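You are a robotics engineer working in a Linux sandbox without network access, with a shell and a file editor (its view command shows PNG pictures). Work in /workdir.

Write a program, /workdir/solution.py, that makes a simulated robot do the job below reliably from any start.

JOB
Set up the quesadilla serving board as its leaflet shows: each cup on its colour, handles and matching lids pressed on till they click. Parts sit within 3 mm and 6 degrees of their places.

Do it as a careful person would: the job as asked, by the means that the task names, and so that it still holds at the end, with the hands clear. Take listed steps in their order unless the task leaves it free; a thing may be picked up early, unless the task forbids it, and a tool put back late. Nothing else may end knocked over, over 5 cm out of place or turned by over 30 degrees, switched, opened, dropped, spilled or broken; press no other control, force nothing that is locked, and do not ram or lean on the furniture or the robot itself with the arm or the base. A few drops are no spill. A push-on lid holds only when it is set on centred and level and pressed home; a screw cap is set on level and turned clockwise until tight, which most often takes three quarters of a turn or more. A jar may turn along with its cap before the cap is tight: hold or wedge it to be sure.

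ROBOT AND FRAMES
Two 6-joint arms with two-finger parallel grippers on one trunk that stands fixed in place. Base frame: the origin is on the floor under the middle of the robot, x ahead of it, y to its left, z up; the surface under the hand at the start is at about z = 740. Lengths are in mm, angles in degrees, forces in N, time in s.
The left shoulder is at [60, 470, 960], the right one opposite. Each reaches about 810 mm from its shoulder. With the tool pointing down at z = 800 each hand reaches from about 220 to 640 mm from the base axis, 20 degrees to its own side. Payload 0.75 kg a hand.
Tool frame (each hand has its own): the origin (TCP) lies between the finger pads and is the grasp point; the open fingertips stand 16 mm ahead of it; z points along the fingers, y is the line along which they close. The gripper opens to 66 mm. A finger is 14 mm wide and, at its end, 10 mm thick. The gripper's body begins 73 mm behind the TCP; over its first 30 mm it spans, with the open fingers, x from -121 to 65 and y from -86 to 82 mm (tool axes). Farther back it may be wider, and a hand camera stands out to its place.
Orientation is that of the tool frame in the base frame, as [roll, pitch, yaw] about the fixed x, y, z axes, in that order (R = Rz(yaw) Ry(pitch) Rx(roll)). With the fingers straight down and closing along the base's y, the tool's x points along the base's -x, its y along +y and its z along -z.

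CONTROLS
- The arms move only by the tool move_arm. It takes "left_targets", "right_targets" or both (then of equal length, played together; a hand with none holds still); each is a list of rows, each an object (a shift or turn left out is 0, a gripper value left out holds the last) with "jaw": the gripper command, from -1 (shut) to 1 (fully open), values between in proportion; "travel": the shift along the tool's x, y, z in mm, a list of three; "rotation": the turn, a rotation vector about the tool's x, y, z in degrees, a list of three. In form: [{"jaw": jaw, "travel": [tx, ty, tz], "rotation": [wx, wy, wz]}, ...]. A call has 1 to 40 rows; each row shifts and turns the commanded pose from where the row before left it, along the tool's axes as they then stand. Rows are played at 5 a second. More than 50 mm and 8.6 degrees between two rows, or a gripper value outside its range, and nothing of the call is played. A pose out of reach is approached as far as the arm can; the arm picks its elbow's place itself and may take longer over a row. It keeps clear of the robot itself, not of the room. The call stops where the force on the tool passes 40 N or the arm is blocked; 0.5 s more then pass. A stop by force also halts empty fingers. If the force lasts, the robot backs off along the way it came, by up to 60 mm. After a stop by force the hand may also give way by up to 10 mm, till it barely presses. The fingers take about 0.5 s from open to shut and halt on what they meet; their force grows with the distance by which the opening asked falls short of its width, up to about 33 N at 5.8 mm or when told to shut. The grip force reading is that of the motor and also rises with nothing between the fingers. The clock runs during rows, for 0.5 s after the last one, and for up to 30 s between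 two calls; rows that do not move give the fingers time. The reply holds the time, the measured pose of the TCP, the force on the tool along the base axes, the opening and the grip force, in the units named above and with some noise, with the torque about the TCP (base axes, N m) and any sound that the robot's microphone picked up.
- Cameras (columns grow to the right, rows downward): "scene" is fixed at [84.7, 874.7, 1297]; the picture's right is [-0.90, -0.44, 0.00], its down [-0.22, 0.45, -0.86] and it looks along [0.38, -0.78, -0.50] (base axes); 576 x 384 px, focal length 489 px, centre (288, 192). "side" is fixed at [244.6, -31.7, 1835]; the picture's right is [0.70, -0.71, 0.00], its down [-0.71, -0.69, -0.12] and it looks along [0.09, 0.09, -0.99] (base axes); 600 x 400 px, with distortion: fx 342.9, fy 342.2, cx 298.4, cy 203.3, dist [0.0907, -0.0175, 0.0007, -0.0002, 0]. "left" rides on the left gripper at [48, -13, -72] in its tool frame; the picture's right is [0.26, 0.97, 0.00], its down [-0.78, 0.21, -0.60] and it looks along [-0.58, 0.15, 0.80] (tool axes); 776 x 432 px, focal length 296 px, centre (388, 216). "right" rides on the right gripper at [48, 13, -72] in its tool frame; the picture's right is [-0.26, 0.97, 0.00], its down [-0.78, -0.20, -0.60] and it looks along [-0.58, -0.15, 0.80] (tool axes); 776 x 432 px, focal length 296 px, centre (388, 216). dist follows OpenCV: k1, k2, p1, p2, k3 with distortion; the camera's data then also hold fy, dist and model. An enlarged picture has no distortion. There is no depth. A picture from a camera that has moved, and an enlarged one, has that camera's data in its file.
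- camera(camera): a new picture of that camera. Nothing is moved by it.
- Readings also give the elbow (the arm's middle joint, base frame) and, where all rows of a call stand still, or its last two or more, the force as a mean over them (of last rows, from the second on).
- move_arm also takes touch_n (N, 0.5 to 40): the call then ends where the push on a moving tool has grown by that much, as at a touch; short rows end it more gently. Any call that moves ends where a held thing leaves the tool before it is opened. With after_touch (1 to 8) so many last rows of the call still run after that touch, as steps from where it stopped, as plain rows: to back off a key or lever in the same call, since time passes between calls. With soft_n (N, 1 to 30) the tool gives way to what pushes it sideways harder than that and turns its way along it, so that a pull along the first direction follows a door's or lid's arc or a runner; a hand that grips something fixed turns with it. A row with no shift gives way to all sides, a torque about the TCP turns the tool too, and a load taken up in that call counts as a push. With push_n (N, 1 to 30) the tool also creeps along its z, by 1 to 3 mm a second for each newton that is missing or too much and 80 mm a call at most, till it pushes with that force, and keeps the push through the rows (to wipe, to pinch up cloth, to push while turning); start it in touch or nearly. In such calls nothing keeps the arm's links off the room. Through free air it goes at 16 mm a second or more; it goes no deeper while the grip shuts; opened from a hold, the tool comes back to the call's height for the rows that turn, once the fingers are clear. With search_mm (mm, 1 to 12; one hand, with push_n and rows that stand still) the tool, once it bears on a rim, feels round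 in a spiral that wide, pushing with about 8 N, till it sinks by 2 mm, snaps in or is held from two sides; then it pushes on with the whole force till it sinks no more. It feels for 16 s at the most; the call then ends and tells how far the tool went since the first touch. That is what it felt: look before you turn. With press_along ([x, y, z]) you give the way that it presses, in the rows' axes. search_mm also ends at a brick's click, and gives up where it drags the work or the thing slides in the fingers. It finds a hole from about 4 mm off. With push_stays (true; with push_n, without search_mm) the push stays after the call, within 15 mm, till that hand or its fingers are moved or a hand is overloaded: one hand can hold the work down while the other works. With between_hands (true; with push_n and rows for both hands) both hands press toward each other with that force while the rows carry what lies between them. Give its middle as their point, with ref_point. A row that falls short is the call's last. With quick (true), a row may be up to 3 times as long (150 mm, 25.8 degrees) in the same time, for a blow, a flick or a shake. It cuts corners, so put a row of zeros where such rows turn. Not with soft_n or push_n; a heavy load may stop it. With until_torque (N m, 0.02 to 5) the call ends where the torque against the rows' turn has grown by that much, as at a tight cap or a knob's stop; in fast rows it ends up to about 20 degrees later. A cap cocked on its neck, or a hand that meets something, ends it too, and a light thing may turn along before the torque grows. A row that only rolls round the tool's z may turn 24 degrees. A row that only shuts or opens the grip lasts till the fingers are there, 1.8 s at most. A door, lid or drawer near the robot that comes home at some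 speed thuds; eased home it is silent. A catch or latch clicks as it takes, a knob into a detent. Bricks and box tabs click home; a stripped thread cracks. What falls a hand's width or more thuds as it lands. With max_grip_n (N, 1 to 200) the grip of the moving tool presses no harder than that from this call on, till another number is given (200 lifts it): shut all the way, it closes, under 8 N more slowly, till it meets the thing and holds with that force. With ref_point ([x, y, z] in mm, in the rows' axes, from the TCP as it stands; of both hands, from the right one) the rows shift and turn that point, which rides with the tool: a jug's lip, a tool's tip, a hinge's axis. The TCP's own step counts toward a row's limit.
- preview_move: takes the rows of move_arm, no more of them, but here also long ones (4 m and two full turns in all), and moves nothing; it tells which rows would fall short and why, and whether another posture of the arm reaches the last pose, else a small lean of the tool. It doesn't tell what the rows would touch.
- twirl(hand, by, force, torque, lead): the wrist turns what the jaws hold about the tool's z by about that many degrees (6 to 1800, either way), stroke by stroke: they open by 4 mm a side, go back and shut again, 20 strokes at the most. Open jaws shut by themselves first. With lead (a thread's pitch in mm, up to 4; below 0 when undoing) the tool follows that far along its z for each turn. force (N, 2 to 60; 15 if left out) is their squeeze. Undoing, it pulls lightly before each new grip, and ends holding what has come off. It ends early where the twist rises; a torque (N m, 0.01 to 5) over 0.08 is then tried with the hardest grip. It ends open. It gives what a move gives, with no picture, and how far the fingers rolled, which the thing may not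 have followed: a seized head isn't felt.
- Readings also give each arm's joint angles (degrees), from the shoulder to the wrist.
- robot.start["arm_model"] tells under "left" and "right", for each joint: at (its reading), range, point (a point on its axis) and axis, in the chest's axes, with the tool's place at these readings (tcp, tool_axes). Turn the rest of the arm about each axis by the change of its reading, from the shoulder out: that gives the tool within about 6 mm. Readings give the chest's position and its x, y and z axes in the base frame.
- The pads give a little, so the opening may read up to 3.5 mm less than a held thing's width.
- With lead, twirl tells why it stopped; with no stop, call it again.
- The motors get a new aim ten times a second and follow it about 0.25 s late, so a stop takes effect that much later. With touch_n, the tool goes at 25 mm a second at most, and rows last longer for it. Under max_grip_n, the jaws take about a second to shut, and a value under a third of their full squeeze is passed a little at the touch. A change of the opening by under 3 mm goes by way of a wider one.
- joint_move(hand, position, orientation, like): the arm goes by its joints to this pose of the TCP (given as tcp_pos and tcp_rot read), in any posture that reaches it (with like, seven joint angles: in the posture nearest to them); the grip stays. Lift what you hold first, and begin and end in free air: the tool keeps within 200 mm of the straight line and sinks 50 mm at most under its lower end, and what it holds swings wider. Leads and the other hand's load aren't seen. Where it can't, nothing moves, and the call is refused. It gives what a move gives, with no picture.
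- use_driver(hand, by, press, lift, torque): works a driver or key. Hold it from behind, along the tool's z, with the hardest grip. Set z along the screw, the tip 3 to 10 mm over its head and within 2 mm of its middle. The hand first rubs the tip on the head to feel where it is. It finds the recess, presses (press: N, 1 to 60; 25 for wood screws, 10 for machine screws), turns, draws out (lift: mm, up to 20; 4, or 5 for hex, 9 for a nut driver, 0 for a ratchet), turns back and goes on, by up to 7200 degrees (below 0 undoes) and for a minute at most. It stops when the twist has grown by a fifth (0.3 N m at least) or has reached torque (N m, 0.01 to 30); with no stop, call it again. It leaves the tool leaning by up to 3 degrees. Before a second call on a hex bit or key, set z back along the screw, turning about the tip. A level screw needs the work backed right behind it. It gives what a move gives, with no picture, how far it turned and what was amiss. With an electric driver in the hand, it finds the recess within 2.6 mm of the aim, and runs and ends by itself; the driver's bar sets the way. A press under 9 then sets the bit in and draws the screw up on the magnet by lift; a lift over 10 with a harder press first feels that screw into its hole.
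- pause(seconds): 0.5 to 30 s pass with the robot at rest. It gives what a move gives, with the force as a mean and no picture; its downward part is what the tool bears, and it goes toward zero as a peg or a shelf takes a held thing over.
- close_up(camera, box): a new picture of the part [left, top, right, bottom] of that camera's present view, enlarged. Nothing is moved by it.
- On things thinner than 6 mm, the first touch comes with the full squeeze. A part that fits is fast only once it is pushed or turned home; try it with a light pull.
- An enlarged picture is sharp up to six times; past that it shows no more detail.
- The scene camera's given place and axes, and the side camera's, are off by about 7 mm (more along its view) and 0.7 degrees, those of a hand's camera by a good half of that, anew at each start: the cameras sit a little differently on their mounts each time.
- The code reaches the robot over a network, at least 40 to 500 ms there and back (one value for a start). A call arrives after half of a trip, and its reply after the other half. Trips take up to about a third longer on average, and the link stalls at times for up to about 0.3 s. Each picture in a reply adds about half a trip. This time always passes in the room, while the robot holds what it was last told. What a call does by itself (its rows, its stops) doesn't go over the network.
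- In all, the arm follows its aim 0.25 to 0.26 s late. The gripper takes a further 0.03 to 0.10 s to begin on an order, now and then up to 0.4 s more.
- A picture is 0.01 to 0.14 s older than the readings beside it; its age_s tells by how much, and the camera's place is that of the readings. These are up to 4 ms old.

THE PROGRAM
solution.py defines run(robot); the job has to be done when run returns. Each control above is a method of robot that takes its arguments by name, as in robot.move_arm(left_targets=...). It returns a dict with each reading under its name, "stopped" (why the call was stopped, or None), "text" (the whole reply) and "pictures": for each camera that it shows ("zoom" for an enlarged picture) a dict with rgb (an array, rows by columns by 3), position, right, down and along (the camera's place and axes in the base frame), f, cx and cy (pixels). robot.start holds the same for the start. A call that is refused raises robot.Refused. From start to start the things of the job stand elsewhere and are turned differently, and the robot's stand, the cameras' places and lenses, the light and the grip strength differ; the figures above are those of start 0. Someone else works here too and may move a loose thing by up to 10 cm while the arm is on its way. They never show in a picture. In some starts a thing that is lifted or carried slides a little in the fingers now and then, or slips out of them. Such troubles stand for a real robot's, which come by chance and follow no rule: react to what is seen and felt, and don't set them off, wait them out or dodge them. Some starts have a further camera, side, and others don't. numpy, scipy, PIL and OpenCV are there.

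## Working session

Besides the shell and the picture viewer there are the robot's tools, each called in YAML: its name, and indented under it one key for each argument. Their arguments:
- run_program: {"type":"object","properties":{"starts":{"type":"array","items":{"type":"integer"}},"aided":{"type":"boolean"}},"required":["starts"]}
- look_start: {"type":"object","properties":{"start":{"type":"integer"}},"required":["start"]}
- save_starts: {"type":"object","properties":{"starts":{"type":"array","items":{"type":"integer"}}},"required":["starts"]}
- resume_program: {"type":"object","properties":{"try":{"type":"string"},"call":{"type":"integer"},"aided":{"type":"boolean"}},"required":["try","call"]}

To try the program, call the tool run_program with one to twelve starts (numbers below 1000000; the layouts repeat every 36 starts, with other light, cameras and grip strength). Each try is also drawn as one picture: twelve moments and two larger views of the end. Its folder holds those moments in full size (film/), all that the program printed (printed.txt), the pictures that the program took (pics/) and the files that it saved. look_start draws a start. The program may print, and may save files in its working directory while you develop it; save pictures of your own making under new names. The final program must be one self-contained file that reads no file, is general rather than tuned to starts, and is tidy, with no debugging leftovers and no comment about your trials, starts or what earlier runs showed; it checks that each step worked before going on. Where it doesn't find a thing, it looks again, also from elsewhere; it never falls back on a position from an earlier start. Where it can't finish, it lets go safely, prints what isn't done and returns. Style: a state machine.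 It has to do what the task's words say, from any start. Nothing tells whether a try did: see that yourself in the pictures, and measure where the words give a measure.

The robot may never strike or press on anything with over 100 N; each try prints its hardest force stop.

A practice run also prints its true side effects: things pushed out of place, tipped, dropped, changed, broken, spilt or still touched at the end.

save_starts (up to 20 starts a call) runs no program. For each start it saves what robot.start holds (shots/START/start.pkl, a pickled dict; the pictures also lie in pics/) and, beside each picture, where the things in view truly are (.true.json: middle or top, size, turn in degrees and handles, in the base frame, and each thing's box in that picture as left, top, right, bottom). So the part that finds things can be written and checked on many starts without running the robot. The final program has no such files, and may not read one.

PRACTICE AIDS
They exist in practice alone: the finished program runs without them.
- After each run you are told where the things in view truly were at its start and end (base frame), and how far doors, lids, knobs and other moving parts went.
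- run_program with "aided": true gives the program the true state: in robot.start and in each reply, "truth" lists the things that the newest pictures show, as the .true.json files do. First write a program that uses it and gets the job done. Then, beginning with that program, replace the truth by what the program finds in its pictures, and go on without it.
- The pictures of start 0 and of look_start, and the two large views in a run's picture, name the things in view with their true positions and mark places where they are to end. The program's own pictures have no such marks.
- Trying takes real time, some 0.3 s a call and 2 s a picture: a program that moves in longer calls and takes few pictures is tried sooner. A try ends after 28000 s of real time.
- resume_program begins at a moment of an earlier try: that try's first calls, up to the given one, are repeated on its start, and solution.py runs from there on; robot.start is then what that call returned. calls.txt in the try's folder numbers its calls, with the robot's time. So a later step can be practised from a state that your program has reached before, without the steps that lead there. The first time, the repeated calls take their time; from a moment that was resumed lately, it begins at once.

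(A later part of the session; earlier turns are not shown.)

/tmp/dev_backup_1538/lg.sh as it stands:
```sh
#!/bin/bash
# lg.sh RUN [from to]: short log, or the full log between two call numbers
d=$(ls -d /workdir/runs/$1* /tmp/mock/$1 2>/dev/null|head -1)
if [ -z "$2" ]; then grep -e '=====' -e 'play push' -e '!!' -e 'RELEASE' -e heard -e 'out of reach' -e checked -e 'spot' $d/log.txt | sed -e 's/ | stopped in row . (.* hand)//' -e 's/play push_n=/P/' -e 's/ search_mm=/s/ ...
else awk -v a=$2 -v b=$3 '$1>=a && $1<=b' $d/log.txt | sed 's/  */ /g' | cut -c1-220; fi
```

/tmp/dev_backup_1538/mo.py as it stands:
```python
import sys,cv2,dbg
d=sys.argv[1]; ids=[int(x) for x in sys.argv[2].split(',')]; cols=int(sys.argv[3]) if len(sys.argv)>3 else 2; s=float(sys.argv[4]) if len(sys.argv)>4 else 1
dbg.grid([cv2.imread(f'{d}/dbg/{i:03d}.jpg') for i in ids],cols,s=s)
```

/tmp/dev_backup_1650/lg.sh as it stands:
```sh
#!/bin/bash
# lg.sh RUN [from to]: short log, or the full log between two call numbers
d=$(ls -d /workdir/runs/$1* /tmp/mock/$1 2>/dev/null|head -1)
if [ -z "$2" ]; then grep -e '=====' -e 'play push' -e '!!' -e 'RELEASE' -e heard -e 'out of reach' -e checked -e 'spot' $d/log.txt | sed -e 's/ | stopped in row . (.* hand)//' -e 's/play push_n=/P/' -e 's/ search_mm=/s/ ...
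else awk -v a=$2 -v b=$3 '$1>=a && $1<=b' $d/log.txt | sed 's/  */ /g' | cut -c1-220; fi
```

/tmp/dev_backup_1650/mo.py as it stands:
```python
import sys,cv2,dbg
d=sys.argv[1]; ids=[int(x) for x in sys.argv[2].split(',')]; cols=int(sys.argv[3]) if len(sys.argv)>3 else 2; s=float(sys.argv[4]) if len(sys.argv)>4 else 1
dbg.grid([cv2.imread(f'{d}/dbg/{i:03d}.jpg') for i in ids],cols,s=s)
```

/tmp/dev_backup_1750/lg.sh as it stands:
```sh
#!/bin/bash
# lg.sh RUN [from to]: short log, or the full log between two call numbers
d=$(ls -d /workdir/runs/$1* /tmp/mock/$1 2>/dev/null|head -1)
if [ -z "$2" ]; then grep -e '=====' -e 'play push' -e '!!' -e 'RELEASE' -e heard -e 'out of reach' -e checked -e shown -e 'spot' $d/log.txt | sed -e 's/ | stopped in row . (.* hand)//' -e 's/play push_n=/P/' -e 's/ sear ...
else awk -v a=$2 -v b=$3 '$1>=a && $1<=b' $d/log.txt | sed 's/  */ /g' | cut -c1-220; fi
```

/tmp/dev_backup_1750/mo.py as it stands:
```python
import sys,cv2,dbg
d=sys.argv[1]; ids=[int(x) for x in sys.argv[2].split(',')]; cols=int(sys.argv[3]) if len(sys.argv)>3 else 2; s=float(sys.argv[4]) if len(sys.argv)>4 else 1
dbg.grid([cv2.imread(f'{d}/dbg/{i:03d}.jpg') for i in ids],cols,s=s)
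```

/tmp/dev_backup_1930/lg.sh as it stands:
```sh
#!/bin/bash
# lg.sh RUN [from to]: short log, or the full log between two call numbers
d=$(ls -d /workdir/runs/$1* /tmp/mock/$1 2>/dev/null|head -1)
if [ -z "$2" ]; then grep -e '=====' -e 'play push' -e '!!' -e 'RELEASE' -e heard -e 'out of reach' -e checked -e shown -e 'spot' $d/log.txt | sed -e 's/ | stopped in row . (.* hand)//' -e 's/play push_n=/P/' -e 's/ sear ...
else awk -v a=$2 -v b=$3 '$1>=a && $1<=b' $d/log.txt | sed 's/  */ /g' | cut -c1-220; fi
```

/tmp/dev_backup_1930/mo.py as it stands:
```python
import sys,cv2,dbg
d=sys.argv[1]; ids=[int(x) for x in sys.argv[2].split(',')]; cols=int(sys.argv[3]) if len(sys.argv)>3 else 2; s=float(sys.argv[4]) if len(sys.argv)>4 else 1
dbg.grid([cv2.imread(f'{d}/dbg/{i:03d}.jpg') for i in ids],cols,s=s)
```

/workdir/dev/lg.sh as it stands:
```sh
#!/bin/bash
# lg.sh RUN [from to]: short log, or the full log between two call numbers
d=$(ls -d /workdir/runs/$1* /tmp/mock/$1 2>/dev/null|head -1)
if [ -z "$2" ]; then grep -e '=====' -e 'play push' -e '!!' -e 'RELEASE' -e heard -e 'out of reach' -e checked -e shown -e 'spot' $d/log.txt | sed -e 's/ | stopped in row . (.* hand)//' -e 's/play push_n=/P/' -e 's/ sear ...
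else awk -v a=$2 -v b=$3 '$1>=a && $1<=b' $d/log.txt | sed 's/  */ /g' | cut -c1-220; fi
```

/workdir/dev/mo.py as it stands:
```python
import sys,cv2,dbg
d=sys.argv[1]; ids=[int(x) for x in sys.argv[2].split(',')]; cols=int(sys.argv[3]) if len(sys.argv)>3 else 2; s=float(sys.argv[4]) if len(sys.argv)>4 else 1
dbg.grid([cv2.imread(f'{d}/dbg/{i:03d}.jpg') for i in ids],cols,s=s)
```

```bash
cd /workdir/dev; bash lg.sh 023_start51 140 180; bash lg.sh 023_start51 240 303
```

```text
140 play max_grip_n=200 [385.9 228.8 791.6] op 4.7 grip 32.6 F [ 1.7 -0.2 0.5] 
141 move l 3 [385.9 228.8 799.6] err [-0.8 1.1 -3.1] 0.2 Fz -4.2 op 4.7 
142 move l 5 [385.9 228.8 836.6] err [-0.1 0.2 -2.6] 0.2 Fz -4.5 op 4.7 
142 -- ALIGN
143 move l 11 [405.7 26.1 882.3] err [-2.1 0.1 -2.3] 0.4 Fz 2.9 op 4.7 
144 fit 38 divider sup 0.86 seen 75 share 0.50 d [ 0.1 -0.1 0.2 -0.1 -0.1 -0.0] at [401.2 26.5 835.4]
144 fit 39 divider sup 0.85 seen 77 share 0.51 d [ 0.8 -0.1 1.1 0.0 -1.2 -0.2] at [401.9 26.4 836.3]
144 fit 40 board sup 0.74 seen 343 share 0.62 d [0.5 1.4 0.3 0.0 0.1 0.1] at [404.6 29.7 764.3]
145 move l 8 [407.0 25.7 820.2] err [ 0.5 0.6 -2.1] 0.3 Fz 2.4 op 4.7 
146 fit 41 divider sup 0.85 seen 68 share 0.45 d [-0.9 0.1 -0.9 0.0 1.0 0.1] at [404.5 26.6 772.2]
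146 fit 42 divider sup 0.86 seen 67 share 0.45 d [-1.0 0.1 -1.4 -0.0 1.4 0.1] at [404.4 26.6 771.7]
146 fit 43 board sup 0.84 seen 259 share 0.46 d [0.0 0.2 0.3 0.0 0.1 0.1] at [404.8 29.7 764.3]
147 move l 2 [407.3 25.6 816.2] err [ 0.0 0.4 -3.8] 0.6 Fz 1.4 op 4.7 
147 -- INSERT
148 move l 2 [407.3 25.6 813.2] err [-0.2 -0.1 -1.3] 0.5 Fz 3.5 op 4.7 
149 move l 4 [407.3 25.6 806.7] err [ 0.2 -0.9 5.1] 0.1 Fz 11.3 op 4.7 
150 play push_n=3 [407.6 24.9 811.8] op 4.7 grip 33.6 F [ 2.2 -3.8 3.8] 
151 play push_n=7 search_mm=3.0 [401.4 27.0 808.9] op 4.7 grip 32.9 F [-4.4 4.4 -0.2] the left went: [-6.2, 2.2, -3.0] | stopped in row 3 (left hand): sank
152 fit 44 divider sup 0.72 seen 57 share 0.38 d [ 1.6 -0.1 -0.3 0.3 -1.9 0.9] at [401.1 26.1 762.9]
152 fit 45 divider sup 0.94 seen 48 share 0.31 d [ 5.2 0.1 -3.0 -0.1 -7.3 0.2] at [404.8 26.2 760.2]
152 fit 46 board sup 0.85 seen 214 share 0.39 d [ 0.0 -0.2 0.3 0.0 0.1 -0.0] at [404.7 29.6 764.3]
152 !! INSERT: the divider does not go down into its place
152 -- RECOVER
154 move l 3 [401.7 26.9 817.3] err [0.4 0.7 2.9] 0.4 Fz -3.6 op 4.7 
155 move l 5 [401.7 26.9 849.3] err [-0.4 0.7 2.6] 0.3 Fz -4.3 op 4.7 
155 -- SHOW
156 move l 2 [401.3 27.6 900.3] err [-0.2 0.4 3.9] 0.2 Fz -3.9 op 4.7 
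158 move l 6 [423.5 89.9 931.8] err [0.6 0.6 2.8] 0.4 Fz -0.5 op 4.7 
160 move r 1 [ 338.3 -499.3 1034.1] err [-0.7 0.1 3.1] 0.5 Fz -3.5 op 65.9 
162 move r 25 [ 433.4 -109.3 920.7] err [-0.2 1.4 0.2] 0.4 Fz 1.7 op 65.9 
164 move r 26 [ 340.0 -500.0 1030.0] err [0.2 0.2 1.2] 0.1 Fz -3.1 op 65.9 
164 fingers sup 0.96 seen 103 [-2.8 -0.1 -1.2 0.0 0.3 0.0]
164 fit 47 divider sup 0.81 seen 209 share 0.70 d [ 2.5 0.0 0.4 0.0 -3.7 -0.1] at [423.2 90.2 886.4]
164 fit 48 divider sup 0.81 seen 209 share 0.70 d [-7.7 0.0 1.2 0.0 11.2 -0.1] at [423.2 90.2 886.4]
164 fit 49 divider sup 0.80 seen 209 share 0.70 d [ 12.6 0.0 2.3 0.0 -18.7 -0.1] at [423.1 90.2 886.4]
164 fit 50 divider sup 0.35 seen 179 share 0.68 d [ 4.2 0.3 -9.4 0.3 -5.2 -0.2] at [448.8 90.3 885.0]
164 fit 51 divider sup 0.37 seen 200 share 0.70 d [ 15.4 0.1 -1.1 0.2 -16.4 0.2] at [413.6 90.4 882.9]
164 shown divider [ 2.6 -0.1 0.4 0.1 -3.8 -0.3]
164 -- ALIGN
165 move l 1 [423.7 91.7 937.6] err [-0.4 0.9 22.8] 2.1 Fz -1.6 op 4.7 
167 move l 34 [400.6 25.5 885.5] err [-0.7 -0.2 -0.8] 0.2 Fz 0.9 op 4.7 
168 fit 52 divider sup 0.87 seen 64 share 0.44 d [-1.4 0.2 -0.9 -0.1 0.8 0.0] at [405.7 25.5 835.7]
168 fit 53 divider sup 0.87 seen 62 share 0.42 d [-1.6 0.2 -1.2 -0.1 0.2 0.0] at [405.9 25.5 835.3]
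168 fit 54 board sup 0.78 seen 331 share 0.61 d [ 0.5 0.3 0.4 0.0 0.1 -0.0] at [405.0 29.2 764.4]
169 move l 8 [400.2 25.4 824.5] err [ 0.7 0.3 -0.8] 0.3 Fz 1.2 op 4.7 
170 fit 55 divider sup 0.83 seen 63 share 0.43 d [-0.5 0.0 -0.3 -0.3 0.4 -0.2] at [406.1 25.9 773.4]
170 fit 56 divider sup 0.84 seen 65 share 0.44 d [-0.3 0.1 -0.5 -0.3 1.1 -0.1] at [405.9 25.9 773.2]
170 fit 57 board sup 0.85 seen 245 share 0.44 d [-0.2 -0.0 0.4 -0.0 -0.1 0.0] at [405.0 29.4 764.4]
171 move l 2 [400.1 25.6 819.9] err [ 0.6 -0.0 -0.8] 0.2 Fz 0.2 op 4.7 
171 -- INSERT
172 move l 1 [400.1 25.6 816.9] err [ 0.3 -0.0 1.0] 0.2 Fz 1.2 op 4.7 
173 move l 6 [400.1 25.6 810.4] err [-0.1 0.6 0.9] 0.3 Fz 2.7 op 4.7 
174 play push_n=3 [401.3 26.3 805.2] op 4.7 grip 32.9 F [ 0.9 -1.2 2.7] 
174 -- RELEASE height 3.4 off [1.5 0.5]
175 -- WITHDRAW
176 move l 3 [401.4 26.0 812.7] err [ 1.1 -0.1 3.2] 0.5 Fz -2.8 op 12.7 
177 move l 4 [401.4 26.0 836.7] err [-0.3 -0.8 3.5] 0.5 Fz -3.6 op 12.7 
178 move l 3 [400.7 26.5 874.7] err [-0.0 -1.2 3.7] 0.6 Fz -4.4 op 65.5 
178 -- CHECK
179 fit 58 board sup 0.74 seen 389 share 0.68 d [ 0.4 -0.3 0.3 0.0 -0.0 -0.0] at [404.7 29.0 764.3]
179 fit 59 divider sup 0.78 seen 79 share 0.56 d [-0.9 -0.1 -1.2 -0.0 -0.0 0.1] at [405.7 25.1 751.1]
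179 fit 60 divider sup 0.79 seen 77 share 0.55 d [-1.7 -0.1 -0.6 -0.0 -0.0 0.1] at [406.5 25.1 751.8]
179 checked divider [-0.9 -0.1 -1.2 -0.0 -0.0 0.1] ok TRUE [-0.1 0.0 0.1] yaw 0 tilt 0
179 ===== divider from [392.7 348.5 746.7] to [-25.0 0.0] left cost 0.0 lean 0 open 18
180 move l 1 [400.6 25.2 878.7] err [ 0.1 -0.7 3.8] 0.3 Fz -3.1 op 65.5 
240 move l 3 [389.0 289.8 790.5] err [ 0.3 -0.9 0.3] 0.7 Fz 2.9 op 18.1 
241 play max_grip_n=200 [389.6 289.0 791.1] op 4.9 grip 33.3 F [-0.6 0.7 -0.5] 
242 move l 3 [389.6 289.0 799.1] err [ 0.8 0.3 -1.3] 0.4 Fz -3.7 op 4.9 
243 move l 5 [389.6 289.0 836.1] err [-2.8 2.0 -2.2] 0.4 Fz -3.8 op 4.9 
243 -- ALIGN
244 move l 10 [407.0 112.1 881.7] err [-2.3 0.3 -1.9] 0.2 Fz 1.4 op 4.9 
245 fit 88 divider sup 0.84 seen 72 share 0.49 d [-0.6 -0.1 -0.2 -0.3 0.7 -0.0] at [400.2 112.2 835.1]
245 fit 89 divider sup 0.86 seen 74 share 0.48 d [-2.1 -0.0 -0.7 -0.3 3.3 0.2] at [398.7 112.2 834.6]
245 fit 90 board sup 0.65 seen 278 share 0.47 d [-0.1 -0.2 0.9 0.0 0.0 0.1] at [403.9 29.3 764.9]
246 move l 8 [406.7 112.1 820.8] err [-1.8 0.4 -1.1] 0.5 Fz 1.8 op 4.9 
247 fit 91 divider sup 0.90 seen 64 share 0.45 d [ 0.2 0.3 -0.0 0.4 0.0 -0.1] at [400.9 112.7 774.7]
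247 fit 92 divider sup 0.91 seen 64 share 0.45 d [ 0.3 0.3 -0.1 0.4 0.3 -0.1] at [400.9 112.7 774.6]
247 fit 93 board sup 0.58 seen 173 share 0.30 d [-0.2 0.1 1.1 0.0 -0.0 0.1] at [404.0 29.4 765.1]
248 move l 2 [406.5 112.5 816.0] err [-1.3 0.5 -2.2] 0.1 Fz 1.1 op 4.9 
248 -- INSERT
249 move l 1 [406.5 112.5 813.0] err [-0.0 0.1 0.2] 0.2 Fz 0.2 op 4.9 
250 move l 5 [406.5 112.5 806.5] err [ 0.8 -0.2 1.6] 0.5 Fz 2.2 op 4.9 
251 play push_n=3 [407.0 112.4 807.4] op 4.9 grip 32.8 F [-2.2 1.5 5.4] 
252 play push_n=7 search_mm=3.0 [407.3 112.5 796.3] op 4.9 grip 32.9 F [ 0.7 -1.3 5.0] the left went: [0.0, 0.1, -10.8] | stopped in row 3 (left hand): sank
253 fit 94 divider sup 0.80 seen 49 share 0.31 d [-1.3 0.2 -0.6 -0.1 0.9 0.1] at [402.1 112.1 751.1]
253 fit 95 divider sup 0.81 seen 49 share 0.31 d [-1.9 0.2 -0.4 -0.1 1.6 0.2] at [401.4 112.0 751.2]
253 fit 96 board sup 0.48 seen 112 share 0.20 d [-0.3 0.1 0.7 -0.0 0.1 -0.0] at [404.1 29.7 764.7]
253 -- RELEASE height -1.7 off [-0.8 -0.6]
254 -- WITHDRAW
255 move l 3 [407.4 112.4 804.3] err [-2.6 1.9 0.3] 0.5 Fz -2.5 op 12.7 
256 move l 4 [407.4 112.4 828.3] err [ 1.1 -0.6 0.9] 0.3 Fz -3.0 op 12.7 
257 move l 3 [406.2 113.2 866.3] err [ 1.1 -1.3 2.3] 0.5 Fz -3.6 op 65.8 
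257 -- CHECK
258 fit 97 board sup 0.63 seen 283 share 0.46 d [ 0.4 0.0 0.8 -0.0 0.0 0.1] at [404.2 29.3 764.8]
258 fit 98 divider sup 0.90 seen 76 share 0.55 d [-0.8 -0.2 -1.1 -0.0 -0.0 -0.0] at [402.1 112.1 751.8]
258 fit 99 divider sup 0.93 seen 75 share 0.54 d [-1.9 -0.2 0.2 -0.0 -0.0 -0.0] at [400.9 112.0 753.1]
258 checked divider [-0.8 -0.2 -1.1 0.0 0.0 -0.0] ok TRUE [0.4 0.0 0.1] yaw 0 tilt 0
258 ===== divider from [383.9 260.1 746.4] to [-112.0 0.0] left cost 0.0 lean 0 open 18
259 move l 1 [407.6 112.0 868.8] err [ 1.0 -1.2 3.8] 0.2 Fz -2.6 op 65.8 
261 move l 7 [387.1 259.8 860.4] err [ 0.2 -1.9 2.0] 0.3 Fz 2.5 op 65.8 
262 fit 100 rack sup 0.85 seen 269 share 0.52 d [-0.2 0.5 0.0 0.0 0.0 -0.0] at [386.3 290.2 740.0]
263 move l 3 [387.6 260.0 822.0] err [ 0.9 -0.7 1.3] 0.4 Fz 2.4 op 65.8 
264 fit 101 rack sup 0.86 seen 252 share 0.47 d [ 0.3 -0.1 0.4 0.0 0.1 0.0] at [386.1 289.9 740.4]
264 -- GRASP
265 move l 4 [387.5 259.7 810.4] err [ 1.2 -0.0 -0.3] 0.4 Fz 1.9 op 17.9 
266 move l 4 [387.5 259.7 795.4] err [0.6 0.7 0.8] 0.5 Fz 2.9 op 17.9 
267 move l 3 [387.5 259.7 790.4] err [-1.0 0.6 -0.1] 0.1 Fz 2.2 op 17.9 
268 play max_grip_n=200 [386.6 260.6 790.2] op 4.4 grip 33.3 F [ 0.0 0.1 -0.8] 
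269 move l 3 [386.6 260.6 798.2] err [-1.2 -0.3 -1.5] 0.2 Fz -4.1 op 4.4 
270 move l 5 [386.6 260.6 835.2] err [-1.0 1.0 -2.3] 0.2 Fz -4.7 op 4.4 
270 -- ALIGN
271 move l 9 [404.8 141.3 880.8] err [ 0.4 0.4 -0.4] 0.3 Fz 2.3 op 4.4 
272 fit 102 divider sup 0.90 seen 59 share 0.41 d [-0.5 -0.0 0.2 -0.3 -0.4 0.1] at [402.6 141.6 836.7]
272 fit 103 divider sup 0.87 seen 61 share 0.43 d [ 0.9 -0.1 1.3 -0.2 -2.8 -0.1] at [404.0 141.6 837.8]
272 fit 104 board sup 0.58 seen 268 share 0.44 d [-0.3 -0.2 1.1 -0.0 0.0 -0.3] at [404.0 29.5 765.1]
273 move l 8 [405.9 141.4 819.7] err [-0.1 -0.2 -0.5] 0.4 Fz 2.3 op 4.4 
274 fit 105 divider sup 0.91 seen 61 share 0.43 d [-0.4 0.3 -0.2 0.5 0.6 -0.2] at [402.2 141.6 775.5]
274 fit 106 divider sup 0.92 seen 62 share 0.46 d [-1.7 0.4 -1.0 0.4 2.9 0.0] at [400.9 141.7 774.8]
274 fit 107 board sup 0.42 seen 115 share 0.21 d [-0.1 -0.3 1.0 -0.1 0.2 0.1] at [403.7 29.6 765.0]
274 !! ALIGN: the board is not where it was
274 -- RECOVER
276 move l 3 [405.5 141.3 827.0] err [-1.1 0.0 -1.2] 0.1 Fz -3.5 op 4.4 
277 move l 5 [405.5 141.3 859.0] err [-0.8 -0.6 -0.4] 0.1 Fz -3.5 op 4.4 
277 -- SHOW
278 move l 2 [404.7 140.7 892.1] err [-0.9 0.1 -0.3] 0.0 Fz -4.8 op 4.4 
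280 move l 6 [423.1 90.1 926.9] err [-1.0 0.1 -0.7] 0.2 Fz -1.0 op 4.4 
282 move r 1 [ 342.3 -501.4 1031.3] err [ 0.5 -0.5 1.3] 0.2 Fz -3.6 op 65.9 
284 move r 26 [ 431.8 -109.8 917.0] err [0.7 0.4 0.5] 0.6 Fz 2.2 op 65.9 
286 move r 26 [ 340.0 -500.0 1030.0] err [-1.4 -0.7 1.3] 0.3 Fz -3.0 op 65.9 
286 fingers sup 0.99 seen 61 [-2.9 -0.0 -1.7 -0.0 0.1 0.0]
286 fit 108 divider sup 0.79 seen 206 share 0.69 d [ 0.8 -0.0 -0.1 -0.1 -0.5 -0.0] at [419.7 89.6 882.1]
286 fit 109 divider sup 0.79 seen 205 share 0.69 d [-8.3 -0.0 0.9 -0.1 14.4 -0.0] at [419.7 89.6 882.2]
286 fit 110 divider sup 0.78 seen 206 share 0.69 d [ 9.8 -0.0 1.3 -0.1 -15.3 -0.0] at [419.6 89.6 882.1]
286 fit 111 divider sup 0.25 seen 178 share 0.67 d [ 7.4 -0.2 -8.8 0.2 -6.1 0.1] at [447.1 89.6 883.0]
286 fit 112 divider sup 0.35 seen 220 share 0.73 d [ 7.7 -0.1 0.5 0.2 -6.9 0.4] at [408.3 89.4 883.4]
286 shown divider [ 0.8 -0.3 -0.0 -0.5 -0.6 0.2]
286 -- SEARCH
287 move l 1 [422.0 89.0 925.3] err [ 0.5 -1.0 1.9] 0.3 Fz -2.5 op 4.4 
289 move l 21 [411.4 51.1 988.9] err [ 0.1 0.5 -0.1] 0.2 Fz -3.6 op 4.4 
291 move l 21 [390.1 42.8 989.2] err [ 0.4 -1.2 2.2] 0.3 Fz 3.0 op 4.4 
292 spot board 0.38(404,28,-89) 0.17(467,29,-89) 0.16(404,100,-89) 0.11(405,-64,-89) 0.11(395,-52,-89) 0.09(437,42,-100) 0.08(378,28,-88)
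292 -- ALIGN
293 move l 11 [386.9 259.7 880.9] err [ 2.3 1.0 -0.8] 0.5 Fz 2.9 op 4.4 
294 fit 113 divider sup 0.89 seen 61 share 0.43 d [-0.4 -0.1 0.0 -0.2 0.1 -0.0] at [386.3 260.5 836.4]
294 fit 114 divider sup 0.88 seen 63 share 0.47 d [-1.2 -0.0 -0.3 -0.2 1.5 0.1] at [385.4 260.6 836.1]
294 fit 115 rack sup 0.88 seen 213 share 0.43 d [ 0.0 -0.4 0.2 -0.0 -0.0 -0.1] at [385.7 290.0 740.2]
295 move l 9 [386.7 259.8 813.0] err [-1.8 -0.9 -1.0] 0.3 Fz 1.9 op 4.4 
296 fit 116 divider sup 0.88 seen 62 share 0.43 d [ 0.2 0.1 0.0 -0.0 -0.4 0.0] at [382.4 259.5 767.6]
296 fit 117 divider sup 0.88 seen 62 share 0.46 d [ 2.0 0.0 0.8 -0.0 -3.1 -0.2] at [384.1 259.4 768.4]
296 fit 118 rack sup 0.92 seen 156 share 0.30 d [-0.8 -0.0 0.4 0.0 0.0 0.1] at [385.7 290.8 740.4]
297 move l 2 [386.8 260.5 808.2] err [-0.1 -0.9 -0.9] 0.5 Fz 2.3 op 4.4 
297 -- INSERT
298 move l 1 [386.8 260.5 805.2] err [ 0.0 0.1 -0.2] 0.2 Fz 0.3 op 4.4 
299 move l 5 [386.8 260.5 798.7] err [ 2.9 -0.8 3.0] 0.7 Fz 6.7 op 4.4 
300 play push_n=3 [390.0 259.5 801.7] op 4.4 grip 32.5 F [-3.0 1.6 4.2] 
301 play push_n=7 search_mm=5.0 [382.2 251.8 795.9] op 4.4 grip 33.2 F [ 2.5 -6.6 10.1] the left went: [-8.4, -7.6, -5.8]
302 play touch_n=0.5 [382.0 253.0 795.6] op 4.4 grip 32.4 F [-0.2 0.8 3.4] stopped in row 2 (left hand): the force on the tool changed by as much as was asked; the commanded pose now lies on the row's line, as far along 
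303 fit 119 divider sup 0.84 seen 49 share 0.39 d [ 1.9 0.4 0.2 0.3 -1.9 0.8] at [381.9 252.8 751.7]
303 fit 120 divider sup 0.92 seen 44 share 0.36 d [ 6.3 0.2 0.9 0.1 -9.2 0.0] at [386.3 252.3 752.6]
303 fit 121 rack sup 0.22 seen 135 share 0.26 d [ 0.2 -0.0 0.5 0.0 0.0 0.1] at [385.6 290.6 740.5]
303 !! INSERT: the rack is not where it was
303 -- RECOVER
```

```bash
cd /workdir/dev; python mo.py /workdir/runs/023_start51 43,96,104,107,118,121 2 1
```

```text
(no output)
```

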